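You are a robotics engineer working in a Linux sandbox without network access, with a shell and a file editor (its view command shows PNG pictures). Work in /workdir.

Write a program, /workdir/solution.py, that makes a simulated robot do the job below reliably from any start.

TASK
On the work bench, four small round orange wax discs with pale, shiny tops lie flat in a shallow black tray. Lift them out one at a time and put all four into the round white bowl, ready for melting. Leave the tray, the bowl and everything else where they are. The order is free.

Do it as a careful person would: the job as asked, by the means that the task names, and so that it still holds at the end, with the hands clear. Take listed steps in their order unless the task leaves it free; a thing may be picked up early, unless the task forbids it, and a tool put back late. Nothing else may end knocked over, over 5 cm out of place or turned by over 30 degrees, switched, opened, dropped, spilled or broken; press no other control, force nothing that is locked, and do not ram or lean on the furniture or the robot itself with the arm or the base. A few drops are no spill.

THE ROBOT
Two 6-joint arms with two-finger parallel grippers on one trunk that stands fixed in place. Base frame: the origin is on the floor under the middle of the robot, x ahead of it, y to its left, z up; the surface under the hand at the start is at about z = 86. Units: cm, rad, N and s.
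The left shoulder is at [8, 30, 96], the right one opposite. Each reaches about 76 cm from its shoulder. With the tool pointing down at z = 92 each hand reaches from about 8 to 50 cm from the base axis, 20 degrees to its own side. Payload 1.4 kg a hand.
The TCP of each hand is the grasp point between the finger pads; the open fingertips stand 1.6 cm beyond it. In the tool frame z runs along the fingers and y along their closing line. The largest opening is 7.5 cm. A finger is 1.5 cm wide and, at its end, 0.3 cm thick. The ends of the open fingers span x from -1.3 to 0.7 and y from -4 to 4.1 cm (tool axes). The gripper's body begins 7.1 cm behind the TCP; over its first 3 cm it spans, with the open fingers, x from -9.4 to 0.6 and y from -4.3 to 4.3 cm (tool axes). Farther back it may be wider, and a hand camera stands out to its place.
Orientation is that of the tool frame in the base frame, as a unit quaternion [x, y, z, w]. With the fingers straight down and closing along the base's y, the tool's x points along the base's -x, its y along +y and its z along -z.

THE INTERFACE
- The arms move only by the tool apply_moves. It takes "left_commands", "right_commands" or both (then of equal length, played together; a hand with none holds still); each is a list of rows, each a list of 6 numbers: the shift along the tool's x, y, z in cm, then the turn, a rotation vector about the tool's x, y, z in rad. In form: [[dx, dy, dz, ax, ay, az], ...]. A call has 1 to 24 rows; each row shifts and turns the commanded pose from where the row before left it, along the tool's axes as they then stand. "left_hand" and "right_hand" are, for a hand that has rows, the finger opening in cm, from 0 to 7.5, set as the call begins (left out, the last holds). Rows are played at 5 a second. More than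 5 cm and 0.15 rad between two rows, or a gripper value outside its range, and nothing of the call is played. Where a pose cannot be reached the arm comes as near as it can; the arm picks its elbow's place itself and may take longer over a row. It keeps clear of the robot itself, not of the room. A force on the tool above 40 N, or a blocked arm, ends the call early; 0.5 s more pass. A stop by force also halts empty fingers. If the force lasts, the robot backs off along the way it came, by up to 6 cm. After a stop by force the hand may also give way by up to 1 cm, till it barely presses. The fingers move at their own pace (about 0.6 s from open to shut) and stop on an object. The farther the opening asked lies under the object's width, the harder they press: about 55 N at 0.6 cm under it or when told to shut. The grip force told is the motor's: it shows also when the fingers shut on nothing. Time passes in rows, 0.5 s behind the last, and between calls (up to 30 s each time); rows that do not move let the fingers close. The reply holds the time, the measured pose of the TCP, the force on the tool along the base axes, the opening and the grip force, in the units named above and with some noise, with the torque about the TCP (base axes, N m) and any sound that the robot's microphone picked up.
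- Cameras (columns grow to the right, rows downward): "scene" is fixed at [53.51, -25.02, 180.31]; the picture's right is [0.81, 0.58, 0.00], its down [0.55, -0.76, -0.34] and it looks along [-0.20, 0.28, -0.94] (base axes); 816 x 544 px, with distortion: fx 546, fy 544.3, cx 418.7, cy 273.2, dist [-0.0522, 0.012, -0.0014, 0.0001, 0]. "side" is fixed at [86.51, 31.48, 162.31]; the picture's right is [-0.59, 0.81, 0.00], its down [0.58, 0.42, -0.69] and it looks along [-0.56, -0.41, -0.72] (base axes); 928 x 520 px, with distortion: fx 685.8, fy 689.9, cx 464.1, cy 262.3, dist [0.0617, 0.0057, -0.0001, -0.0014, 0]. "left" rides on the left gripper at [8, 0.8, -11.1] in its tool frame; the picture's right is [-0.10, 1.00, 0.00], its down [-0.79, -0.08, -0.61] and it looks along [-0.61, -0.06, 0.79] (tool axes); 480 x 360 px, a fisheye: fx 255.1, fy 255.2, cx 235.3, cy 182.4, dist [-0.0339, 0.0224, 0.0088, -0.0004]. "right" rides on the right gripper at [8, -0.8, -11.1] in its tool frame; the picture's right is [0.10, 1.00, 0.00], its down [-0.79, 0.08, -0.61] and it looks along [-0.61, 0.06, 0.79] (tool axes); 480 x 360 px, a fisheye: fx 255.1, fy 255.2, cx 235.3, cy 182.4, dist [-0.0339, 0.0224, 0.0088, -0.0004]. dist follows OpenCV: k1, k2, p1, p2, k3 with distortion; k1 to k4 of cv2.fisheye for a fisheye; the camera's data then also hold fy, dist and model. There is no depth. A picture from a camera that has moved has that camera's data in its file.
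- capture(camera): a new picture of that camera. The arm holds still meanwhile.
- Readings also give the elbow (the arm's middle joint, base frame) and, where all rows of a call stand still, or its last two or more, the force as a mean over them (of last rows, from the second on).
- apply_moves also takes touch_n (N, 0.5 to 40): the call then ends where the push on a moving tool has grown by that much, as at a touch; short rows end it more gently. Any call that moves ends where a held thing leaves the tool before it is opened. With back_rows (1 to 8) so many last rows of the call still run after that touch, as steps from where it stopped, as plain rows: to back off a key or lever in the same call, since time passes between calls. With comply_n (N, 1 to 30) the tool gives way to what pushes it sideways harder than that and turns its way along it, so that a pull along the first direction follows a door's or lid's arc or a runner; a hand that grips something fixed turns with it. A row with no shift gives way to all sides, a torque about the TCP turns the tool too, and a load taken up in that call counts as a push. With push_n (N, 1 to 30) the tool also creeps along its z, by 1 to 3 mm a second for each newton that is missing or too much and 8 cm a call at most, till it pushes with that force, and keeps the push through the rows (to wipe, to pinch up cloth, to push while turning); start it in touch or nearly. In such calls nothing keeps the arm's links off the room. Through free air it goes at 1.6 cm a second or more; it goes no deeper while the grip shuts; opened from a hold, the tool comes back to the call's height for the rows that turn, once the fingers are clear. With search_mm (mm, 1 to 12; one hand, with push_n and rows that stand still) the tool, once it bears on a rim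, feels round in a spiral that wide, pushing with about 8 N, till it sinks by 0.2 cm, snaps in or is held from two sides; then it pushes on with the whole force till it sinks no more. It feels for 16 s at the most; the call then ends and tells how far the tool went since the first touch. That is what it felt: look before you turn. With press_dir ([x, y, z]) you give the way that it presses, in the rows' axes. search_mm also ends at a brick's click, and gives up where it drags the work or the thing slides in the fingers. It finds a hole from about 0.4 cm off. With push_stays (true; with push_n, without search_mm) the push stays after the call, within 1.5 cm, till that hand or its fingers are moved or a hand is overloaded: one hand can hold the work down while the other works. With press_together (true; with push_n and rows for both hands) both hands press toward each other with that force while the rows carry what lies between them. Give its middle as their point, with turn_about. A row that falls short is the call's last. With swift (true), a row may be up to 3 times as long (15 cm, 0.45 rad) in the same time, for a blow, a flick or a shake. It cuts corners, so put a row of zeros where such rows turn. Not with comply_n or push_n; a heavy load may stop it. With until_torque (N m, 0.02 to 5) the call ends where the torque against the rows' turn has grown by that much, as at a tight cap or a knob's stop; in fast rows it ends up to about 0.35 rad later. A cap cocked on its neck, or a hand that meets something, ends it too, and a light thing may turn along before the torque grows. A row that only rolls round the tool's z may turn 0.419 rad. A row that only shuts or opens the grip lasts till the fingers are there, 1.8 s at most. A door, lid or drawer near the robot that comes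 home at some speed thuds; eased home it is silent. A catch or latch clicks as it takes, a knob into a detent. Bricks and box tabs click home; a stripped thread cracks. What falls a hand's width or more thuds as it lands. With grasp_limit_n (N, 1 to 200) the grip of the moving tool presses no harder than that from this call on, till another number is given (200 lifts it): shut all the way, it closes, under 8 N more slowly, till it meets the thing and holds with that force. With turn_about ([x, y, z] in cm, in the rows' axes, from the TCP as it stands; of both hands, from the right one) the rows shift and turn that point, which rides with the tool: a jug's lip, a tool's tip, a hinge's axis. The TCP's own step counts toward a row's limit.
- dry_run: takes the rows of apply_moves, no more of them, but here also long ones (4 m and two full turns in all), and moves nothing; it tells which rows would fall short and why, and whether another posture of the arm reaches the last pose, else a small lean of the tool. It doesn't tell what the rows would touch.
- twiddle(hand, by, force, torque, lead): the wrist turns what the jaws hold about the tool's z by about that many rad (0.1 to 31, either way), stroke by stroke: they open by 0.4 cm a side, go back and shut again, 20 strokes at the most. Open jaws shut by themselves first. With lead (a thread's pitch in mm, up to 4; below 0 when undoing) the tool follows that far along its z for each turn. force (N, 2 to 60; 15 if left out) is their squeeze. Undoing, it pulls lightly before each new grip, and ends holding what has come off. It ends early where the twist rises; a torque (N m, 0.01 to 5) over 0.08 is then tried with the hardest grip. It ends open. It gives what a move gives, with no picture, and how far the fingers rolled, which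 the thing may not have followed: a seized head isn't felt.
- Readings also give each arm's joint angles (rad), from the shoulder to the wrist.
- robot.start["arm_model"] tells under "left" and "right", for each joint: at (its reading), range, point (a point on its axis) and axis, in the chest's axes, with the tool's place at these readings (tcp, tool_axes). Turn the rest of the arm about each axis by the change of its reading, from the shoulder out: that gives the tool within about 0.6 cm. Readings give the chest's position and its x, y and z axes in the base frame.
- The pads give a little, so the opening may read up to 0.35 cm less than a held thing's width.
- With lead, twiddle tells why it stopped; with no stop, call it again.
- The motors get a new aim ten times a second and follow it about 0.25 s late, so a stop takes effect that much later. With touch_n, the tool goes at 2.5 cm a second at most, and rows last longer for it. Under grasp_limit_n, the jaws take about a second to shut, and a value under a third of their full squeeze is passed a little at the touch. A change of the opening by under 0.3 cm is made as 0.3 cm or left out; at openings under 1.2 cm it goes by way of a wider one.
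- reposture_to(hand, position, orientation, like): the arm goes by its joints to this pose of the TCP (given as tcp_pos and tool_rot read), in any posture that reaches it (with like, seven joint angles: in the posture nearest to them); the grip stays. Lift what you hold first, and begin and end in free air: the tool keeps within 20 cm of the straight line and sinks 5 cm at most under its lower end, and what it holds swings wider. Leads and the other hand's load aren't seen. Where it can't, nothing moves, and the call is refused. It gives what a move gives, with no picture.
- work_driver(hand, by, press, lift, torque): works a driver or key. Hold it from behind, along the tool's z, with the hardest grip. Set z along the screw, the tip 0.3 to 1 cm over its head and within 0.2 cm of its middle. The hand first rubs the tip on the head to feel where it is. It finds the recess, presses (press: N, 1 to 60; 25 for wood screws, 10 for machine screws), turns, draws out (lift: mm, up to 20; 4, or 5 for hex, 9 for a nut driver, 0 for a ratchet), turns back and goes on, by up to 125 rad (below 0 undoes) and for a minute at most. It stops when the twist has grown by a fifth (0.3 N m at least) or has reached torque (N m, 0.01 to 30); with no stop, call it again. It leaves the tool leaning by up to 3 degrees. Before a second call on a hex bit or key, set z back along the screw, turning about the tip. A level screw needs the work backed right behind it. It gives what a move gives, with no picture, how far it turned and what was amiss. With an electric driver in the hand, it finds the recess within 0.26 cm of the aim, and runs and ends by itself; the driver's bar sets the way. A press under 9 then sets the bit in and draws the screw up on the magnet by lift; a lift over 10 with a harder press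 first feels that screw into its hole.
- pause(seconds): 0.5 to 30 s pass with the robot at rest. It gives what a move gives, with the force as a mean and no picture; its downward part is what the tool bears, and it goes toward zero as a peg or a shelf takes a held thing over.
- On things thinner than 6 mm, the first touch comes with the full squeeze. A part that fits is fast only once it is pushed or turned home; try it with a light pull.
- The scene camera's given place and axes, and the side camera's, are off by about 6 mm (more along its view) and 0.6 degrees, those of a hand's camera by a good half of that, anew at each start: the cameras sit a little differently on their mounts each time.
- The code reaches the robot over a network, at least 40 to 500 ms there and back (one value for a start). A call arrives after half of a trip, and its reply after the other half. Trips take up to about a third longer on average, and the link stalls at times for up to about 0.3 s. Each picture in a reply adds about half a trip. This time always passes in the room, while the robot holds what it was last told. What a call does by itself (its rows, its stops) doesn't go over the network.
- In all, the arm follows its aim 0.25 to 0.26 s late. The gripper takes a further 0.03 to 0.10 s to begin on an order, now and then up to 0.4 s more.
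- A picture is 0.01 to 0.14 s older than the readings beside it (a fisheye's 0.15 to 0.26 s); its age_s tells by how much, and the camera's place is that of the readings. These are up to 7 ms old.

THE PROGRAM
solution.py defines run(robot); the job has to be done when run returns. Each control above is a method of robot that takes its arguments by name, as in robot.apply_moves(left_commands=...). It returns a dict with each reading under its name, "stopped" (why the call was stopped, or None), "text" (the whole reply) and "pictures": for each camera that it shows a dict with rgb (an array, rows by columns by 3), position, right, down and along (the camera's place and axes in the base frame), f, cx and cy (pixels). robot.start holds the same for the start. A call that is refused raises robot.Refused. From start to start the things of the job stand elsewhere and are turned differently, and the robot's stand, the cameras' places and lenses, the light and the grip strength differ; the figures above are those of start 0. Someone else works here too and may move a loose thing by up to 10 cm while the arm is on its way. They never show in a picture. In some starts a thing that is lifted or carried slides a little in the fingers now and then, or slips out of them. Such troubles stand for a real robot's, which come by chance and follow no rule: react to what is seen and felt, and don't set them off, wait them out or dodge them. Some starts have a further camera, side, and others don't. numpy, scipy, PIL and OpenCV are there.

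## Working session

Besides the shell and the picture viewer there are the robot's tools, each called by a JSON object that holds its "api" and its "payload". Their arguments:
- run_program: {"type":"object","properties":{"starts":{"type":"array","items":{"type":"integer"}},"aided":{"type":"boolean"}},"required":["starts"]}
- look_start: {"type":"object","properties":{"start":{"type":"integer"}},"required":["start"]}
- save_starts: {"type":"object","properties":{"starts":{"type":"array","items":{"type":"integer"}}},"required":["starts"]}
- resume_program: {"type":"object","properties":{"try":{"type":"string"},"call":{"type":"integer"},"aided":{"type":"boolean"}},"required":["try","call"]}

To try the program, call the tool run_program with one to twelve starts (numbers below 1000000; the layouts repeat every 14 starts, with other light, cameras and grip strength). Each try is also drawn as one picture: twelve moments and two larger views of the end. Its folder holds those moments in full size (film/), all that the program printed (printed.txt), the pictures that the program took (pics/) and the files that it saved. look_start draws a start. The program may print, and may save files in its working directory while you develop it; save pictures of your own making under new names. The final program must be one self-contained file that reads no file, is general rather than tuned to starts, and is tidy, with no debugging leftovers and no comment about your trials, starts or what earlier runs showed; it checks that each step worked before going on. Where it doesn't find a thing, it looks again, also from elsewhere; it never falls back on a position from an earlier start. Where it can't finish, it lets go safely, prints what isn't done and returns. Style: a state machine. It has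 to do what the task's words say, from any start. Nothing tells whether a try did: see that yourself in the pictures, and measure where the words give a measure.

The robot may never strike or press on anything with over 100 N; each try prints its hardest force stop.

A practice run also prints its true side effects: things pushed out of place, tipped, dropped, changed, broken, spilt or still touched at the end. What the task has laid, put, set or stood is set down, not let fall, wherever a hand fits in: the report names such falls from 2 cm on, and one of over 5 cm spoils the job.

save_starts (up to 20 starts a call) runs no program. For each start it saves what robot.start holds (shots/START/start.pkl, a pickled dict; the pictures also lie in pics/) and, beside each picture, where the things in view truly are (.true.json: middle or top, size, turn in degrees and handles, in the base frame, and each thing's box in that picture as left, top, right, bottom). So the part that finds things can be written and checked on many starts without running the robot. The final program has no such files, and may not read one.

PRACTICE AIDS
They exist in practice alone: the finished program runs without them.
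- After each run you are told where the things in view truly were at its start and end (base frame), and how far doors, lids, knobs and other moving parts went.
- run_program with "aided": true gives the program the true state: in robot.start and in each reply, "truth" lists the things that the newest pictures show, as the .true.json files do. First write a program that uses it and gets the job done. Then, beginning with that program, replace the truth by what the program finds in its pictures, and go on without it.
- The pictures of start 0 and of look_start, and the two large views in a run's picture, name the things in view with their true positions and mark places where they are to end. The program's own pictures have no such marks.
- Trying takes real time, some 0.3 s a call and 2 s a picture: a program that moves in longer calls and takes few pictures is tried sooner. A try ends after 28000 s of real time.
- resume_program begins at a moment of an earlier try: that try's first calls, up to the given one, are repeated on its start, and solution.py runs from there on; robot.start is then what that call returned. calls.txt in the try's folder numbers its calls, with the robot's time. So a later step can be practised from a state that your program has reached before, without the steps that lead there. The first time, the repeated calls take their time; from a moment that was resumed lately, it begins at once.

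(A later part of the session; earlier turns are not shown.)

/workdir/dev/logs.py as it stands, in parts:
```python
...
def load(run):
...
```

```bash
cd /workdir; ls; ls dev; cat dev/p_vision.py
```

```text
dev
pics
runs
shots
solution.py
start0
aided.py
cal1.py
cal2.py
cal3.py
cal4.py
cal5.py
kin.py
logs.py
logwrap.py
m0.png
m1.png
m2.png
mont.py
p_fit.py
p_vision.py
t_grasp.py
t_scene.py
t_scene2.py
import cv2
import numpy as np
from scipy.ndimage import map_coordinates
from scipy.optimize import least_squares
from scipy.spatial.transform import Rotation

UP = np.array([0.0, 0.0, 1.0])


def unit(v):
    return v / (np.linalg.norm(v, axis=-1, keepdims=True) + 1e-9)


def ramp(x, low, high):
    return np.clip((x - low) / (high - low), 0.0, 1.0)


def ring(radius, z, count):
    a = np.linspace(0, 2 * np.pi, count, endpoint=False)
    return np.stack([radius * np.cos(a), radius * np.sin(a), np.full(count, z)], axis=1)


def sample(image, uv):
    if image.ndim == 3:
        return np.stack([sample(image[..., c], uv) for c in range(3)], axis=-1)
    return map_coordinates(image, [uv[..., 1], uv[..., 0]], order=1, mode="nearest")


class View:
    def __init__(self, picture):
        self.rgb = np.asarray(picture["rgb"], np.float32)
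        self.origin = np.array(picture["position"], float)
        self.axes = np.array([picture["right"], picture["down"], picture["along"]], float)
        self.focal = np.array([picture["f"], picture.get("fy", picture["f"])])
        self.centre = np.array([picture["cx"], picture["cy"]])
        self.dist = np.r_[picture.get("dist", []), np.zeros(5)]
        self.fisheye = picture.get("model") == "fisheye"
        self.smooth = cv2.GaussianBlur(self.rgb, (0, 0), 0.7)
        red, green, blue = np.moveaxis(np.log(self.smooth + 10), 2, 0)
        warmth = red - blue
        self.wood = np.median(warmth[warmth > np.percentile(warmth, 70)])
        hue = (red - green) / np.maximum(warmth, 0.3)
        self.warmth, self.hue = warmth, hue
        self.orange = np.clip(warmth, 0, 1.6)
        self.white = np.minimum(blue, green) - np.clip(warmth, 0, 1)
        self.whitest = np.percentile(self.white, 99)
        self.glare = ramp(self.smooth.min(axis=2), 150, 200)

    def project(self, points):
        c = (points - self.origin) @ self.axes.T
        k = self.dist
        if self.fisheye:
            r = np.hypot(c[..., 0], c[..., 1]) + 1e-9
            t = np.minimum(np.arctan2(r, c[..., 2]), 1.6)
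            t = t * (1 + t**2 * (k[0] + t**2 * (k[1] + t**2 * (k[2] + t**2 * k[3]))))
            xy = c[..., :2] * (t / r)[..., None]
        else:
            depth = np.maximum(c[..., 2], 1.0)
            x, y = np.clip(c[..., 0] / depth, -1.3, 1.3), np.clip(c[..., 1] / depth, -1.3, 1.3)
            r2 = x * x + y * y
            s = 1 + r2 * (k[0] + r2 * (k[1] + r2 * k[4]))
            xy = np.stack([x * s + 2 * k[2] * x * y + k[3] * (r2 + 2 * x * x),
                           y * s + 2 * k[3] * x * y + k[2] * (r2 + 2 * y * y)], axis=-1)
        return xy * self.focal + self.centre

    def sees(self, uv, margin=3):
        size = np.array(self.rgb.shape[1::-1])
        return np.all((uv >= margin) & (uv < size - margin), axis=-1)


def edge_offsets(view, inner, outer, uv, normals, reach):
    """Along each normal: how far off the drop from `inner` to `outer` lies, and how steep it is."""
    steps = np.arange(-reach, reach + 0.01, 0.5)
    line = lambda s: uv[:, None] + s[..., None] * normals[:, None]
    drop = sample(inner, line(steps - 1.75)) - sample(outer, line(steps + 1.75))
    best = np.argmax(drop * (1 - 0.35 * (steps / reach) ** 2), axis=1)
    offset = steps[best]
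    window = np.linspace(-2.5, 2.5, 11)
    for _ in range(2):
        colour = sample(view.rgb, line(offset[:, None] + window))
        span = colour[:, 0] - colour[:, -1]
        share = np.einsum("nkc,nc->nk", colour - colour[:, -1:], span) / (np.sum(span**2, axis=1)[:, None] + 1)
        offset = offset + np.clip(0.5 * (np.clip(share, 0, 1).sum(axis=1) - 5.5), -1, 1)
    return offset, drop[np.arange(len(uv)), best] * view.sees(uv)


def hull_outline(view, points, count):
    uv = view.project(points)
    order = cv2.convexHull(uv.astype(np.float32), returnPoints=False).ravel()
    after = np.roll(order, -1)
    edge = uv[after] - uv[order]
    ends = np.r_[0, np.cumsum(np.linalg.norm(edge, axis=1))]
    at = (np.arange(count) + 0.5) / count * ends[-1]
    k = np.searchsorted(ends, at) - 1
    share = ((at - ends[k]) / (ends[k + 1] - ends[k]))[:, None]
    normals = unit(edge[k][:, ::-1] * [1, -1])
    normals *= np.sign(np.sum(normals * (uv[order[k]] - uv.mean(axis=0)), axis=1))[:, None]
    return points[order[k]] * (1 - share) + points[after[k]] * share, normals
```

```bash
cd /workdir; cat dev/p_fit.py
```

```text
BENCH_Z = 86.0
TRAY_FLOOR = 0.4
TRAY_HALF = np.array([13.5, 8.5])
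TRAY_HEIGHT = 2.0
BOWL_RADIUS = 7.5
BOWL_HEIGHT = 6.1
DISC_PROFILE = ((1.87, 0.0), (1.81, 0.34), (1.70, 0.68), (1.52, 1.01), (1.31, 1.35))
DISC_BODY = np.vstack([ring(r, z, 36) for r, z in DISC_PROFILE])
FINGER_EDGE = np.array([
    (-0.7, 0.09, 1.6), (-0.5, 0.06, 1.6), (-0.27, 0.04, 1.6), (-0.1, 0.03, 1.6), (0.1, 0.03, 1.6),
    (0.25, 0.03, 1.6), (0.4, 0.04, 1.6), (0.55, 0.1, 1.6), (0.6, 0.2, 1.6), (0.6, 0.3, 1.53),
    (0.6, 0.36, 1.27), (0.6, 0.41, 1.06), (0.6, 0.46, 0.85), (0.6, 0.52, 0.6), (0.6, 0.58, 0.33),
    (0.6, 0.63, 0.05), (0.6, 0.67, -0.25)])


def grid(centre, half, step, z):
    hx, hy = np.broadcast_to(half, 2)
    x, y = np.meshgrid(np.arange(-hx, hx + 1e-6, step), np.arange(-hy, hy + 1e-6, step), indexing="ij")
    return np.stack([centre[0] + x.ravel(), centre[1] + y.ravel(), np.full(x.size, z)], axis=1)


def gap(a, b):
    return np.linalg.norm(np.asarray(a)[..., :2] - np.asarray(b)[..., :2], axis=-1)


def peaks(points, score, least, apart, most):
    score, found = score.copy(), []
    while len(found) < most and score.max() > least:
        k = score.argmax()
        found.append((points[k], score[k]))
        score[gap(points, points[k]) < apart] = -np.inf
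    return found


def locate_fingers(view, tcp, rot, opening):
    points, normals = [], []
    for sign in (-1, 1):
        edge = tcp + ((FINGER_EDGE + [0, opening / 2, 0]) * [1, sign, 1]) @ rot.T
        uv = view.project(edge)
        across = unit(np.gradient(uv, axis=0)[:, ::-1] * [1, -1])
        points.append(edge)
        normals.append(across * np.sign(np.sum(across * (uv - uv.mean(axis=0)))))
    points, normals = np.vstack(points), np.vstack(normals)
    dark = -np.log(view.smooth.max(axis=2) + 20)
    shifts = np.mgrid[-1.4:1.41:0.1, -1.4:1.41:0.1, -1.6:1.61:0.4].reshape(3, -1).T @ view.axes
    uv = view.project(points - shifts[:, None])
    contrast = np.clip(sample(dark, uv - 1.5 * normals) - sample(dark, uv + 2 * normals), -0.2, 0.3)
    shift = shifts[contrast.mean(axis=1).argmax()]
    for reach in (3, 2, 1.5):
        uv = view.project(points - shift)
        offset, drop = edge_offsets(view, dark, dark, uv, normals, reach)
        found, weight = uv + offset[:, None] * normals, ramp(drop, 0.06, 0.16)
        miss = lambda s: np.sum((view.project(points - s) - found) * normals, axis=1)
        shift = least_squares(lambda s: np.r_[weight * miss(s), s], shift, loss="soft_l1", f_scale=0.5).x
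    return rot.T @ shift, np.mean(weight * (abs(miss(shift)) < 0.8))


def find_discs(view, places, apart=2.8, most=8):
    """Places among those given where an orange patch of a disc's size stands out, best first."""
    middle = places + 0.6 * UP
    sight = unit(middle - view.origin)
    across = unit(np.cross(sight, UP))
    rise = abs(sight[:, 2:])
    upright = np.cross(across, sight) * np.minimum(1.87, 1.6 * rise + 0.7 * np.sqrt(1 - rise**2))
    uv = view.project(middle)
    axes = np.stack([view.project(middle + 1.87 * across) - uv, view.project(middle + upright) - uv], axis=1)
    inside = uv[:, None] + np.vstack([ring(0.78, 0, 14), ring(0.4, 0, 6)])[:, :2] @ axes
    around = uv[:, None] + ring(1.3, 0, 16)[:, :2] @ axes
    orange = sample(view.orange, inside)
    glare = sample(view.glare, inside) * (1 - ramp(sample(view.glare, around).mean(axis=1), 0.1, 0.4))[:, None]
    wax = np.percentile(orange, 70, axis=1)[:, None]
    filled = np.maximum(np.minimum(orange, wax), glare * wax).mean(axis=1)
    outside = np.sort(sample(view.orange, around), axis=1)
    score = filled - outside[:, 4:13].mean(axis=1) * 0.8 - outside[:, 13:].mean(axis=1) * 0.2
    score *= view.sees(inside, 0).all(axis=1) & (wax[:, 0] > view.wood + 0.25)
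    return peaks(places, score, 0.2, apart, most)


def fit_disc(view, base, lie, freedom=0.08):
    """Fit the disc's outline. Gives the middle of its wide face, its axis and the share of outline found."""
    pose = lambda x, points: Rotation.from_rotvec(x[3:]).apply(points) + x[:3]
    body = lie.apply(DISC_BODY)
    x = np.r_[base, 0, 0, 0]
    px = view.focal[0] / np.linalg.norm(base - view.origin)
    inner = np.maximum(view.orange, view.glare)
    for reach in np.maximum(px * np.array([0.45, 0.3, 0.15, 0.1]), 1.5):
        points, normals = hull_outline(view, pose(x, body), 56)
        uv = view.project(points)
        points = Rotation.from_rotvec(-x[3:]).apply(points - x[:3])
        offset, drop = edge_offsets(view, inner, view.orange, uv, normals, reach)
        found, weight = uv + offset[:, None] * normals, ramp(drop, 0.08, 0.25)
        miss = lambda x: np.sum((view.project(pose(x, points)) - found) * normals, axis=1)
        cost = lambda x: np.r_[weight * soften(miss(x), reach / 3), (x[:3] - base) / 1.5, x[3:] / freedom]
        x = least_squares(cost, x).x
    return x[:3], Rotation.from_rotvec(x[3:]).apply(lie.apply(UP)), np.mean(weight * (abs(miss(x)) < 1.0))


def soften(miss, scale):
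    return np.sign(miss) * scale * np.sqrt(np.log1p((miss / scale) ** 2))


def find_bowl(view, places):
    """The middle of the white bowl's rim, searched among the places given, or None."""
    circle = ring(1.0, 0, 32)
    inside, around = (view.project(places[:, None] + r * circle) for r in (BOWL_RADIUS - 0.9, BOWL_RADIUS + 0.9))
    white = sample(view.white, inside)
    contrast = np.clip(white - sample(view.white, around), -0.2, 0.5) * view.sees(around)
    score = np.mean(contrast * ramp(white, view.whitest - 1.0, view.whitest - 0.5), axis=1)
    fits = [fit_bowl(view, place) for place, _ in peaks(places, score, 0.08, 4.0, 3)]
    return max(fits, key=lambda fit: fit[1], default=(None, 0.0))


def fit_bowl(view, rim):
    pose = lambda x: Rotation.from_rotvec([x[3], x[4], 0]).apply(ring(BOWL_RADIUS - 0.04, 0, 72)) + x[:3]
    x = np.r_[rim, 0, 0]
    px = view.focal[0] / np.linalg.norm(rim - view.origin)
    height_freedom = 1.5 if view.fisheye else 0.1
    for reach in np.maximum(px * np.array([0.9, 0.6, 0.3, 0.15, 0.1]), 1.5):
        uv = view.project(pose(x))
        normals = unit((np.roll(uv, 1, axis=0) - np.roll(uv, -1, axis=0))[:, ::-1] * [1, -1])
        normals *= np.sign(np.sum(normals * (uv - uv.mean(axis=0))))
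        offset, drop = edge_offsets(view, view.white, view.white, uv, normals, reach)
        found, weight = uv + offset[:, None] * normals, ramp(drop, 0.08, 0.25)
        miss = lambda x: np.sum((view.project(pose(x)) - found) * normals, axis=1)
        prior = np.array([3.0, 3.0, height_freedom, height_freedom / 30, height_freedom / 30])
        x = least_squares(lambda x: np.r_[weight * soften(miss(x), reach / 3), (x - np.r_[rim, 0, 0]) / prior], x).x
    return x[:3], np.mean(weight * (abs(miss(x)) < max(1.2, 0.1 * px))), np.degrees(x[3:])


def find_tray(view, places):
    """The black tray's middle and heading, searched among the places given, with how well its rim shows."""
    a, b = np.linspace(-0.88, 0.88, 14), np.linspace(-0.82, 0.82, 9)
    outward = np.array([(0, s) for s in (-1, 1) for _ in a] + [(s, 0) for s in (-1, 1) for _ in b])
    rim = np.array([(t, s) for s in (-1, 1) for t in a] + [(s, t) for s in (-1, 1) for t in b]) * TRAY_HALF
    light = np.log(view.smooth[..., 0] + 20)

    def best(places, headings, width):
        results = []
        for heading in headings:
            turn = Rotation.from_euler("z", heading).as_matrix()[:, :2].T
            dark, bright = (sample(light, view.project(places[:, None] + (rim + w * outward) @ turn))
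                            for w in (-0.4 * width, width))
            score = np.clip(bright - dark, -0.2, 0.7).mean(axis=1)
            results.append((places[score.argmax()], heading, score.max()))
        return max(results, key=lambda result: result[2])

    middle, heading, _ = best(places, np.radians(np.arange(0, 180, 6)), 1.4)
    return best(grid(middle, 1.5, 0.25, middle[2]), heading + np.radians(np.arange(-6, 6.1, 1.5)), 0.7)
```

```bash
cd /workdir; cat dev/aided.py; cat dev/logwrap.py; cat dev/logs.py; cat dev/mont.py; cat dev/kin.py
```

```text
import numpy as np
from scipy.spatial.transform import Rotation as Rot
np.set_printoptions(precision=2,suppress=True,linewidth=200)
UP=np.array([0,0,1.])
def tool(az,tilt):
    return Rot.from_euler('ZY',[az,-tilt]).as_matrix()@np.diag([-1.,1,-1])
class Arm:
    def __init__(s,robot,side):
        s.robot=robot; s.side=side; s.r=robot.start; s.cmd=s.pose()
        s.base=np.array([6,30. if side=='left' else -30.])
    def pose(s):
        return np.array(s.r[s.side+'_tcp_pos']),Rot.from_quat(s.r[s.side+'_tool_rot']).as_matrix()
    def need(s,p,z):
        r=np.linalg.norm(p[:2]-s.base)
        return np.radians(max(12,(r+1.5-(46-(z-88.3)*0.52))/(0.44+(z-88.3)*0.003)))
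    def R(s,p,tilt):
        d=p[:2]-s.base
        return tool(np.arctan2(d[1],d[0]),tilt)
    def move(s,p,R,step=2.5,hold=0,w=None,**kw):
        p0,R0=s.cmd
        rv=Rot.from_matrix(R0.T@R).as_rotvec()
        n=int(min(24-hold,max(1,np.ceil(np.linalg.norm(p-p0)/step),np.ceil(np.linalg.norm(rv)/0.08))))
        rows=[];Rc=R0
        for i in range(n):
            rows.append([*(Rc.T@(p-p0)/n),*(rv/n)]); Rc=Rc@Rot.from_rotvec(rv/n).as_matrix()
        rows+=[[0]*6]*hold
        if w is not None: kw[s.side+'_hand']=w
        s.r=s.robot.apply_moves(**{s.side+'_commands':[[float(v) for v in r] for r in rows]},**kw)
        s.cmd=(p,R)
        p1,R1=s.pose(); side=s.side
        print(side,'t',s.r['clock'],'cmd',p,'err',p1-p,'rot',np.degrees(Rot.from_matrix(R1@R.T).as_rotvec()).round(1),'F',s.r[side+'_wrist_force'],'w',s.r[side+'_gripper_width'],s.r[side+'_grasp_force'],s.r['stopped'] or '', [l for l in s.r['text'].split('\n') if 'sound' in l or 'heard' in l] or '')
        if s.r['stopped']: s.cmd=s.pose()
    def lag(s): return s.pose()[0]-s.cmd[0]
    def look(s,tag):
        s.robot.note(tag)
        return s.robot.capture(camera=s.side)['truth']
    def park(s):
        p=np.array([30,np.sign(s.base[1])*40,99.])
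        s.move(p,s.R(p,np.radians(15)),step=3)
    def touch(s,zmin):
        l0=s.lag()[2]
        while s.pose()[0][2]>zmin and s.lag()[2]<l0+0.35 and not s.r['stopped']:
            s.move(s.cmd[0]-0.3*UP,s.cmd[1]); l0=min(l0,s.lag()[2])
def get(T,n): return [np.array(o['centre']) for o in T if o['name']==n]
def tip(R): return R@np.array([0.1,0,1.6])
def pick(a,d,tilt):
    R=a.R(d,tilt); Rh=a.R(d,max(tilt,a.need(d,95)))
    g=lambda d:np.r_[d[:2]-tip(R)[:2],d[2]-0.8-(R@[0.7,0,1.6])[2]]
    a.move(np.r_[g(d)[:2],95],Rh,w=6.0)
    ds=get(a.look('hover'),'wax disc'); d2=min(ds,key=lambda x:np.linalg.norm(x-d))
    if np.linalg.norm(d2-d)>1: print('MOVED',d,d2); return None
    a.move(g(d)+2.0*UP,R,step=1)
    ds=get(a.look('near'),'wax disc'); d2=min(ds,key=lambda x:np.linalg.norm(x-d))
    if np.linalg.norm(d2-d)>1: print('MOVED',d,d2); return None
    a.move(g(d)+0.6*UP-a.lag(),R,step=.5)
    a.touch(g(d)[2]-1)
    print('touch dz',a.pose()[0]-g(d))
    a.look('down')
    a.move(*a.cmd,hold=12,w=0,grasp_limit_n=15)
    a.move(a.cmd[0]+4.5*UP,R,step=1)
    a.look('lifted')
    return a.r[a.side+'_gripper_width']>2
def run(robot):
    L,Rr=Arm(robot,'left'),Arm(robot,'right')
    for a in (L,Rr):
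        a.move(a.cmd[0]+8*UP,a.cmd[1]); a.park()
    n=0
    for it in range(16):
        robot.note('survey')
        T=robot.capture(camera='scene')['truth']
        B=get(T,'washing bowl')[0]; Tr=get(T,'makeup tray')[0]
        print('STATE',B,Tr,get(T,'wax disc'))
        D=[d for d in get(T,'wax disc') if np.linalg.norm((d-B)[:2])>6]
        if not D: break
        dl=min(D,key=lambda d:np.linalg.norm(d[:2]-L.base))
        if L.need(dl,88.5)<np.radians(32.5):
            tilt=L.need(dl,88.5)
            if pick(L,dl,tilt):
                t2=max(L.need(B+[2.5,0,0],97),min(tilt,np.radians(20)))
                u=np.r_[(L.cmd[0]-B)[:2],0]; u/=np.linalg.norm(u)
                p=np.r_[(B+12*u)[:2],96]; L.move(p,L.R(p,max(t2,L.need(p,96))))
                B=(get(L.look('bowlside'),'washing bowl') or [B])[0]
                az=np.arctan2(*(B[:2]-L.base)[::-1])+np.pi/4+n*np.pi/2
                s=B+2.5*np.array([np.cos(az),np.sin(az),0]); R=L.R(s,t2)
                p=np.r_[s[:2]-tip(R)[:2],96]; L.move(p,R)
                L.look('bowlabove')
                L.move(np.r_[p[:2],90.3],R,step=1); L.look('bowlin')
                L.touch(87.5); L.look('bowldown')
                L.move(*L.cmd,hold=5,w=4.6); L.look('released')
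                L.move(np.r_[p[:2],97],R,step=1); L.look('bowlafter'); n+=1
            else: L.move(np.r_[L.cmd[0][:2],96],L.R(dl,L.need(dl,96)))
            L.park()
        else:
            d=dl if np.linalg.norm(dl[:2]-(Tr[:2]+[-3,5]))<2 else min(D,key=lambda d:np.linalg.norm(d[:2]-Rr.base))
            s=Tr+[-3.5,8.7,0.2]
            if L.need(s,88.5)>np.radians(32): s=Tr+[-3,18,-0.2]
            tilt=max(Rr.need(d,88.5),Rr.need(s,88.5))
            if pick(Rr,d,tilt):
                R=Rr.R(s,tilt); p=np.r_[s[:2]-tip(R)[:2],92]
                Rr.move(p,Rr.R(s,max(tilt,Rr.need(s,92)))); Rr.look('relayabove')
                Rr.move(np.r_[p[:2],s[2]+1.0],R,step=1); Rr.touch(86.8)
                Rr.move(*Rr.cmd,hold=5,w=5); Rr.look('relayreleased')
            Rr.move(np.r_[Rr.cmd[0][:2],95],Rr.R(Rr.cmd[0],Rr.need(Rr.cmd[0],95)),step=1)
            Rr.park()


_run = run
def run(robot):
    import pickle, cv2, traceback
    log = []
    def slim(r):
        r = dict(r); r.pop('text', None)
        if 'truth' in r:
            r['truth'] = [o for o in r['truth'] if o['name'] in ('wax disc', 'washing bowl', 'makeup tray')]
        r['pictures'] = {c: {**p, 'rgb': cv2.imencode('.png', p['rgb'])[1]} for c, p in r.get('pictures', {}).items()}
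        return r
    class P:
        start = robot.start
        Refused = robot.Refused
        def note(s, tag, **kw):
            log.append(('note', tag, kw))
        def __getattr__(s, n):
            def f(**kw):
                r = getattr(robot, n)(**kw)
                log.append((n, kw, slim(r)))
                return r
            return f
    log.append(('start', {}, slim(robot.start)))
    try:
        _run(P())
    except Exception:
        traceback.print_exc(); print(traceback.format_exc())
    finally:
        pickle.dump(log, open('log.pkl', 'wb'))
import pickle, cv2, numpy as np
def load(run):
    L=pickle.load(open(f'/workdir/runs/{run}/log.pkl','rb'))
    out=[];tag=None;last=None
    for n,kw,r in L:
        if n=='note': tag=kw; continue
        if 'clock' in r: last=r
        for c,p in r.get('pictures',{}).items():
            p=dict(p); p['rgb']=cv2.imdecode(p['rgb'],1)
            out.append(dict(tag=tag if n!='start' else 'start',cam=c,pic=p,read=last,truth=r.get('truth')))
    return out
import cv2, numpy as np, sys
def mont(files, out, cols=3, scale=1.0, labels=None):
    ims=[cv2.imread(f) if isinstance(f,str) else f for f in files]
    h=max(i.shape[0] for i in ims); w=max(i.shape[1] for i in ims)
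    rows=(len(ims)+cols-1)//cols
    M=np.zeros((rows*h,cols*w,3),np.uint8)
    for k,i in enumerate(ims):
        i=i.copy()
        cv2.putText(i,str(labels[k]) if labels else str(k),(5,22),0,0.7,(0,255,255),2)
        M[k//cols*h:k//cols*h+i.shape[0],k%cols*w:k%cols*w+i.shape[1]]=i
    if scale!=1: M=cv2.resize(M,None,fx=scale,fy=scale,interpolation=cv2.INTER_AREA)
    cv2.imwrite(out,M)
import numpy as np, pickle
from scipy.spatial.transform import Rotation as Rot
from scipy.optimize import least_squares
class Arm:
    def __init__(s,start,side):
        m=start['arm_model'][side]
        s.at=np.array(m['at']); s.rng=np.array(m['range']); s.pt=np.array(m['point'])+np.array(start['chest position']); s.ax=np.array(m['axis'])
        s.tcp=np.array(m['tcp'])+np.array(start['chest position']); s.R=Rot.from_matrix(np.array(m['tool_axes']).T).as_matrix()
        s.free=[0,1,3,4,5,6]
    def fk(s,q,allp=False):
        R=np.eye(3); t=np.zeros(3); pts=[]
        for i in s.free:
            pts.append(R@s.pt[i]+t)
            Ri=Rot.from_rotvec(s.ax[i]/np.linalg.norm(s.ax[i])*(q[i]-s.at[i])).as_matrix()
            t=t+R@(s.pt[i]-Ri@s.pt[i]); R=R@Ri
        if allp: return R@s.tcp+t,R@s.R,np.array(pts)
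        return R@s.tcp+t,R@s.R
    def ik(s,p,R,q0=None):
        q0=s.at.copy() if q0 is None else q0
        def f(x):
            q=q0.copy(); q[s.free]=x
            pp,RR=s.fk(q)
            return np.r_[pp-p,20*Rot.from_matrix(RR@R.T).as_rotvec()]
        r=least_squares(f,q0[s.free],bounds=(s.rng[s.free,0],s.rng[s.free,1]))
        q=q0.copy(); q[s.free]=r.x
        return q,np.linalg.norm(r.fun)
def tool(az,tilt,roll=0):
    R0=np.diag([-1.,1,-1])
    return Rot.from_euler('z',az).as_matrix()@Rot.from_euler('y',-tilt).as_matrix()@R0@Rot.from_euler('z',roll).as_matrix()
if __name__=='__main__':
    s=pickle.load(open('../shots/0/start.pkl','rb'))
    a=Arm(s,'right')
    for z in (88.3,93,98,104):
      print('z',z)
      for tilt in (0,10,20,25,30,35,40,45,50,60):
        best=None
        for r in np.arange(40,80,0.5):
            q,e=a.ik(np.array([6+r,-30,z]),tool(0,np.radians(tilt)))
            if e<0.05: best=(r,q.round(2))
            elif best: break
        print(tilt,best, 'cam h',round(11.1*np.cos(np.radians(tilt))-8*np.sin(np.radians(tilt)),1))
```

```bash
cd /workdir; ls runs runs/004_start12; cat dev/t_grasp.py; cat dev/cal5.py; python3 -c "
import pickle
s=pickle.load(open('shots/0/start.pkl','rb'))
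print(s.keys()); print(s['arm_model']); print({k:v for k,v in s['pictures']['left'].items() if k!='rgb'})
"; cat shots/0/pics/*scene.true.json | head -c 2500
```

```text
runs:
002_start0
003_start0
004_start0
004_start12
004_start15

runs/004_start12:
calls.txt
film
film.png
log.pkl
pics
printed.txt
solution.py
exec(open('p_vision.py').read()+open('p_fit.py').read())
from logs import load
import pickle
np.set_printoptions(precision=2,suppress=True,linewidth=200)
def pose(r,c): return np.array(r[c+'_tcp_pos']),Rotation.from_quat(r[c+'_tool_rot']).as_matrix()
for run in ('004_start0','004_start12','004_start15'):
    P=load(run); S={}
    for p in P:
        c=p['cam']
        if c in ('left','right') and p['tag']=='start':
            S[c],q=locate_fingers(View(p['pic']),*pose(p['read'],c),7.5); print(run,c,S[c],q)
    L=pickle.load(open(f'../runs/{run}/log.pkl','rb'))
    closes=[(L[k][2],L[k+1][2]) for k in range(len(L)) if L[k][0]=='apply_moves' and 'grasp_limit_n' in L[k][1]]
    for (i,p),(cl,li) in zip([(i,p) for i,p in enumerate(P) if p['tag']=='down'],closes):
        c=p['cam']; out=[]
        for pp in (P[i-2],P[i-1],p):
            tcp,R=pose(pp['read'],c); v=View(pp['pic'],R@S[c])
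            d=min([np.array(o['centre']) for o in p['truth'] if o['name']=='wax disc'],key=lambda d:np.linalg.norm(d-tcp))
            f=find_discs(v,grid(d,5,.25,d[2]-.8))
            if not f: out.append((d,UP,0,0)); continue
            b,sc=min(f,key=lambda a:gap(a[0],d)); out.append((*fit_disc(v,b,Rotation.identity()),sc))
        b,up,q,sc=out[-1]; fw=unit(np.cross(R[:,1],up))
        t2,R2=pose(cl,c); cor=np.array([t2+R2@[.6,s*2,1.6] for s in(-1,1)]); rel=b-cor.mean(0)
        print(' ',i,c[0],'tilt %2.0f'%np.degrees(np.arccos(-R[2,2])),'q',np.array([o[2] for o in out]),'sc %.1f'%min(o[3] for o in out),'d',out[0][0]-b,out[1][0]-b,'h',(cor-b)@up,'ahead %.2f left %.2f'%(rel@fw,rel@R[:,1]),'w',cl[c+'_gripper_width'],'SLIP' if li['stopped'] else li[c+'_gripper_width'])
exec(open('p_vision.py').read()+open('p_fit.py').read())
import pickle
from logs import load
np.set_printoptions(precision=2,suppress=True,linewidth=200)
A=[]
for side in ('right','left'):
  for i in range(40):
    s=pickle.load(open(f'../shots/{i}/start.pkl','rb'))
    sh,q=locate_fingers(View(s['pictures'][side]),np.array(s[side+'_tcp_pos']),Rotation.from_quat(s[side+'_tool_rot']).as_matrix(),7.5)
    A.append(np.r_[sh,q])
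A=np.array(A); print(A[:40].mean(0),A[40:].mean(0),A.std(0),np.sort(A[:,3])[:12])
def body(prof): return np.vstack([ring(r,z,40) for r,z in prof])
exec('def feats'+open('cal3.py').read().split('def feats')[1].split('obs=[]')[0])
for run in ('004_start0','004_start12','004_start15'):
    P=load(run); S={'left':[],'right':[]}
    for p in P:
        c=p['cam']
        if c in S and p['tag'] in('start','hover','near','down'):
            r=p['read']; sh,q=locate_fingers(View(p['pic']),np.array(r[c+'_tcp_pos']),Rotation.from_quat(r[c+'_tool_rot']).as_matrix(),r[c+'_gripper_width'])
            S[c].append(np.r_[sh,q])
    for c in S:
        a=np.array(S[c]); g=a[a[:,3]>.8]; print(run,c,'start',a[0],'good',len(g),len(a),g.mean(0),g.std(0)); S[c]=a[0,:3]
    n=0
    for i,p in enumerate(P):
        c=p['cam']
        if p['tag']=='down' and n<9:
            n+=1
            r=p['read']; R=Rotation.from_quat(r[c+'_tool_rot']).as_matrix(); tcp=np.array(r[c+'_tcp_pos'])
            v=View(p['pic'],R@S[c]); d=min([np.array(o['centre']) for o in p['truth'] if o['name']=='wax disc'],key=lambda d:np.linalg.norm(d-tcp))
            x,tg,nn,q=fit(v,feats(v),d-[0,0,.8],DISC_PROFILE); G=Rotation.from_rotvec([x[3],x[4],0]); up=G.apply(UP)
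            cor=[tcp+R@[.6,s*3.15,1.6] for s in(-1,1)]; fw=unit(np.cross(R[:,1],up)); rel=x[:3]-np.mean(cor,0)
            print('  ',c,'q',round(q,2),'tilt',np.degrees(x[3:]).round(1),'corner h',np.array([(k-x[:3])@up for k in cor]),'disc ahead/left',np.array([rel@fw,rel@R[:,1]]),'-> w',P[i+1]['read'][c+'_gripper_width'])
dict_keys(['stopped', 'text', 'clock', 'left_tcp_pos', 'left_tool_rot', 'left_wrist_force', 'left_torque', 'left_gripper_width', 'left_grasp_force', 'left_joint angles', 'left_elbow', 'right_tcp_pos', 'right_tool_rot', 'right_wrist_force', 'right_torque', 'right_gripper_width', 'right_grasp_force', 'right_joint angles', 'right_elbow', 'chest position', 'chest axes', 'pictures', 'arm_model'])
{'left': {'at': [0.00559, 0.4667, 0.0, 1.62333, 1.04353, 1.56399, -0.00506], 'range': [[-2.58309, 3.01942], [-1.53589, 2.05949], [0.0, 0.0], [0.03491, 3.05433], [-1.53589, 1.53589], [0.03491, 3.10669], [-2.05949, 2.05949]], 'point': [[6.0, 30.0, -4.09], [8.0, 29.99, 0.0], [8.0, 29.99, 0.0], [19.88, 29.92, 23.58], [44.13, 29.78, 16.63], [48.14, 29.76, 9.26], [44.21, 29.76, 5.7]], 'axis': [[0.0, 0.0, -1.0], [0.0057, 1.0, 0.0], [0.0, 0.0, 0.0], [0.0057, 1.0, 0.0], [0.0057, 1.0, 0.0], [1.0, -0.0057, 0.008], [-0.008, 0.0069, 0.9999]], 'slides': [False, False, False, False, False, False, False], 'tcp': [39.92, 29.72, -7.44], 'tool_axes': [[-0.9999, 0.0107, -0.0081], [0.0107, 0.9999, -0.0069], [0.008, -0.0069, -0.9999]]}, 'right': {'at': [-0.00384, 0.46356, 0.0, 1.62926, 1.04441, 1.56504, -0.00628], 'range': [[-2.58309, 3.01942], [-1.53589, 2.05949], [0.0, 0.0], [0.03491, 3.05433], [-1.53589, 1.53589], [0.03491, 3.10669], [-2.05949, 2.05949]], 'point': [[6.0, -30.0, -4.09], [8.0, -30.01, 0.0], [8.0, -30.01, 0.0], [19.81, -30.05, 23.61], [44.03, -30.14, 16.6], [48.02, -30.16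, 9.21], [44.08, -30.13, 5.67]], 'axis': [[0.0, 0.0, 1.0], [0.0039, 1.0, 0.0], [0.0, 0.0, 0.0], [0.0039, 1.0, 0.0], [0.0039, 1.0, 0.0], [-1.0, 0.0039, -0.0044], [0.0044, 0.0057, -1.0]], 'slides': [False, False, False, False, False, False, False], 'tcp': [39.74, -30.06, -7.45], 'tool_axes': [[-1.0, -0.0025, -0.0044], [-0.0025, 1.0, 0.0057], [0.0044, 0.0057, -1.0]]}}
{'position': array([31.91, 30.59, 99.59]), 'right': array([ 0.1092,  0.994 , -0.0067]), 'down': array([ 0.7805, -0.0815,  0.6198]), 'along': array([ 0.6156, -0.0729, -0.7847]), 'f': 255.1, 'cx': 235.3, 'cy': 182.4, 'fy': 255.2, 'dist': array([-0.0339,  0.0224,  0.0088, -0.0004]), 'model': 'fisheye', 'age_s': 0.19}
{"time_s": 0.0, "things": [{"name": "wax disc", "centre": [50.0, -22.2, 87.2], "size": [3.8, 3.8, 1.6], "yaw": 90.0, "tilt": 0, "foot_top_z": [86.4, 88.0], "box": [396, 425, 418, 449]}, {"name": "washing bowl", "centre": [47.1, 11.2, 89.1], "size": [15.0, 15.0, 6.1], "yaw": -47.0, "tilt": 0, "foot_top_z": [86.0, 92.1], "box": [461, 223, 548, 303]}, {"name": "wax disc", "centre": [50.0, -12.2, 87.2], "size": [3.8, 3.8, 1.6], "yaw": 90.0, "tilt": 0, "foot_top_z": [86.4, 88.0], "box": [430, 376, 452, 398]}, {"name": "wax disc", "centre": [56.0, -22.2, 87.2], "size": [3.8, 3.8, 1.6], "yaw": 90.0, "tilt": 0, "foot_top_z": [86.4, 88.0], "box": [425, 447, 448, 471]}, {"name": "wax disc", "centre": [56.0, -12.2, 87.2], "size": [3.8, 3.8, 1.6], "yaw": 90.0, "tilt": 0, "foot_top_z": [86.4, 88.0], "box": [460, 396, 482, 419]}, {"name": "makeup tray", "centre": [53.0, -17.2, 87.0], "size": [27.0, 17.0, 2.0], "yaw": 90.0, "tilt": 0, "foot_top_z": [86.0, 88.0], "box": [373, 330, 524, 523]}, {"name": "cleaning cloth", "centre": [50.7, 48.2, 86.3], "corners": [[41.7, 54.6, 86.3], [44.5, 39.1, 86.4], [60.0, 41.6, 86.3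], [57.2, 57.1, 86.3]], "top_z": 86.6, "own_corners": [[60.0, 41.6, 86.3], [57.2, 57.1, 86.3], [41.7, 54.6, 86.3], [44.5, 39.1, 86.4]], "lies_open": 1.0, "box": [578, 106, 661, 190]}, {"name": "tablet drawer", "centre": [57.5, -43.6, 72.8], "handles": [[39.0, -43.5, 74.7]], "moves": "slides", "axis": [-1.0, 0.0, 0.0], "now": 0.0, "shut_open": [0.0, 33.0]}, {"name": "comb", "centre": [69.0, 21.8, 86.2], "size": [17.5, 4.0, 0.4], "yaw": -94.0, "tilt": 0, "foot_top_z": [86.0, 86.4], "box": [597, 253, 665, 335]}, {"name": "battery drawer", "centre": [57.5, 51.2, 72.8], "handles": [[39.0, 51.3, 74.7]], "moves": "slides", "axis": [-1.0, 0.0, 0.0], "now": 0.0, "shut_open": [0.0, 33.0]}, {"name": "pill crusher lever", "centre": [72.0, -36.7, 95.6], "handles": [[72.0, -38.1, 101.6]], "moves": "turns", "axis": [1.0, 0.0, 0.0], "pivot": [72.0, -35.0, 89.5], "now": -75.0, "shut_open": [-75.0, 0.0]}, {"name": "pill crusher", "centre": [72.0, -40.5, 88.1], "size": [6.4, 14.0, 4.2], "yaw": 0.0, "tilt": 0, "foot_top_z": [86.0, 90.2]}, {"name": "saline bottle", "centre": [73.0, -24.0, 91.4], "size": [4.2, 4.2, 10.8], "yaw": -90.0, "tilt": 0, "foot_top_z": [86.0, 96.8], "box": [505, 518, 541, 553]}, {"name": "water jug", "centre": [72.0, 40.8, 92.3], "size": [9.2, 9.2, 12.5], "yaw": 90.0, "tilt": 0, "foot_top_z": [86.0, 98.5], "box": [671, 171, 751, 244]}, {"name": "saline bott
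```

View /workdir/start0/pics/000_scene.png

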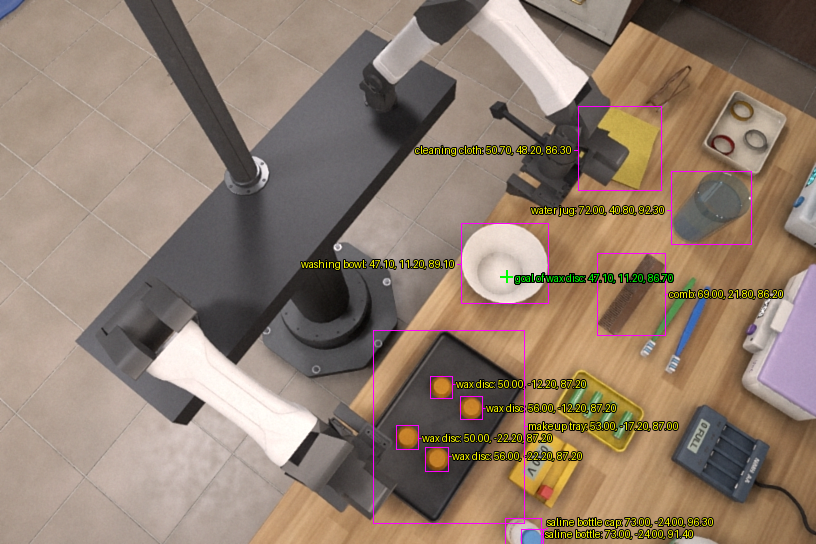

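```bash
cd /workdir/dev; cat > t_lay.py <<'E'
import json,glob,numpy as np
from scipy.spatial.transform import Rotation
def tool(az,t): return Rotation.from_euler('ZY',[az,-t]).as_matrix()@np.diag([-1.,1,-1])
def reach(p,R,piv,m=0.7):
    W=p+R@[-4.3,0,-16.7]; u=np.r_[W[:2]-piv,0]; r=np.linalg.norm(u); u/=r
    a=np.arctan2(R[2,2],R[:,2]@u)
    out=r-2-7.37*np.cos(a); dz=W[2]-96-7.37*np.sin(a); d=np.hypot(out,dz)
    if d>51.6-m: return False
    inc=np.arctan2(dz,out)-np.arccos(np.clip((d*d+25.2**2-26.4**2)/(2*d*25.2),-1,1))
    return inc-a<np.radians(100)
def need(p,piv,z=89.8):
    for t in range(5,70):
        R=tool(np.arctan2(p[1]-piv[1],p[0]-piv[0]),np.radians(t))
        q=np.r_[(p-R@[0.2,0,1.6])[:2],z]
        if reach(q,R,piv): return t
    return 99
L,Rr=np.array([6,30.]),np.array([6,-30.])
for s in list(range(14))+[14,28,15,29]:
    T=json.load(open(glob.glob(f'../shots/{s}/pics/*scene.true.json')[0]))['things']
    g=lambda n:[np.array(o['centre']) for o in T if o['name']==n]
    B,Tr,D=g('washing bowl')[0],g('makeup tray')[0],g('wax disc')
    yaw=[o['yaw'] for o in T if o['name']=='makeup tray']
    hx=[o['handles'][0][0] for o in T if 'drawer' in o['name'] and 'handles' in o]
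    s1=Tr+[-4,9,0]; s2=Tr+[-4,18,0]
    print(s,'tray',Tr,yaw,'bowl',B[:2],'h',hx[:2],'L',sorted(need(d,L) for d in D),'R',sorted(need(d,Rr) for d in D),'inTray',need(s1,L),need(s1,Rr),'bench',need(s2,L),need(s2,Rr),round(np.linalg.norm((s2-B)[:2]),1),'bowl',need(B,L,88),need(B,L,95.5))
E
python3 t_lay.py
```

```text
0 tray [ 53.  -17.2  87. ] [90.0] bowl [47.1 11.2] h [39.0, 39.0] L [35, 44, 51, 61] R [5, 6, 13, 18] inTray 27 8 bench 16 18 10.6 bowl 5 7
1 tray [ 53.  -14.6  87. ] [90.0] bowl [46.6 15.7] h [39.0, 39.0] L [31, 41, 46, 56] R [5, 8, 14, 20] inTray 24 10 bench 13 21 12.5 bowl 5 5
2 tray [ 58.  -17.7  87. ] [90.0] bowl [52.5 18.8] h [44.0, 44.0] L [43, 54, 60, 99] R [10, 16, 23, 28] inTray 36 17 bench 25 26 18.6 bowl 5 12
3 tray [ 49.3 -12.   87. ] [90.0] bowl [47.2 24. ] h [39.0] L [22, 31, 37, 46] R [5, 5, 7, 15] inTray 14 6 bench 5 19 18.1 bowl 5 5
4 tray [ 49. -12.  87.] [90.0] bowl [49.6 18.6] h [39.0] L [21, 31, 36, 45] R [5, 5, 7, 15] inTray 14 6 bench 5 18 13.4 bowl 5 7
5 tray [48.2 -7.  87. ] [90.0] bowl [50.2 22.7] h [39.0] L [13, 23, 27, 36] R [5, 7, 9, 18] inTray 6 11 bench 5 24 13.1 bowl 5 7
6 tray [ 53.  -13.5  87. ] [90.0] bowl [51.1 13.4] h [39.0, 39.0] L [29, 39, 44, 54] R [5, 9, 14, 21] inTray 22 11 bench 11 22 9.1 bowl 6 13
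7 tray [ 53.  -12.4  87. ] [90.0] bowl [48.9 22.8] h [39.0, 39.0] L [28, 38, 43, 52] R [5, 10, 15, 22] inTray 21 13 bench 10 24 17.2 bowl 5 5
8 tray [ 53.  -13.3  87. ] [90.0] bowl [53.6 19.6] h [39.0, 39.0] L [29, 39, 44, 54] R [5, 9, 14, 21] inTray 22 12 bench 11 23 15.6 bowl 7 14
9 tray [ 48.  -12.7  87. ] [90.0] bowl [47.5 17.7] h [34.0, 34.0] L [21, 30, 36, 45] R [5, 5, 5, 12] inTray 13 5 bench 5 16 12.9 bowl 5 5
10 tray [43.5 -7.  87. ] [90.0] bowl [44.4 31. ] h [34.0] L [5, 15, 21, 29] R [5, 5, 5, 10] inTray 5 5 bench 5 18 20.6 bowl 5 5
11 tray [ 48.  -12.4  87. ] [90.0] bowl [49.1 23.9] h [34.0, 34.0] L [20, 30, 36, 44] R [5, 5, 5, 12] inTray 13 5 bench 5 16 19.0 bowl 5 5
12 tray [ 58.  -12.2  87. ] [90.0] bowl [55.5 21. ] h [44.0, 44.0] L [36, 47, 50, 62] R [13, 20, 25, 32] inTray 29 22 bench 20 32 15.3 bowl 11 18
13 tray [44. -7. 87.] [90.0] bowl [45.5 21.3] h [34.0] L [6, 16, 21, 30] R [5, 5, 5, 11] inTray 5 5 bench 5 19 11.7 bowl 5 5
14 tray [ 53.  -17.2  87. ] [90.0] bowl [47.1 11.2] h [39.0, 39.0] L [35, 44, 51, 61] R [5, 6, 13, 18] inTray 27 8 bench 16 18 10.6 bowl 5 7
28 tray [ 53.  -17.2  87. ] [90.0] bowl [47.1 11.2] h [39.0, 39.0] L [35, 44, 51, 61] R [5, 6, 13, 18] inTray 27 8 bench 16 18 10.6 bowl 5 7
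15 tray [ 53.  -14.6  87. ] [90.0] bowl [46.6 15.7] h [39.0, 39.0] L [31, 41, 46, 56] R [5, 8, 14, 20] inTray 24 10 bench 13 21 12.5 bowl 5 5
29 tray [ 53.  -14.6  87. ] [90.0] bowl [46.6 15.7] h [39.0, 39.0] L [31, 41, 46, 56] R [5, 8, 14, 20] inTray 24 10 bench 13 21 12.5 bowl 5 5
```

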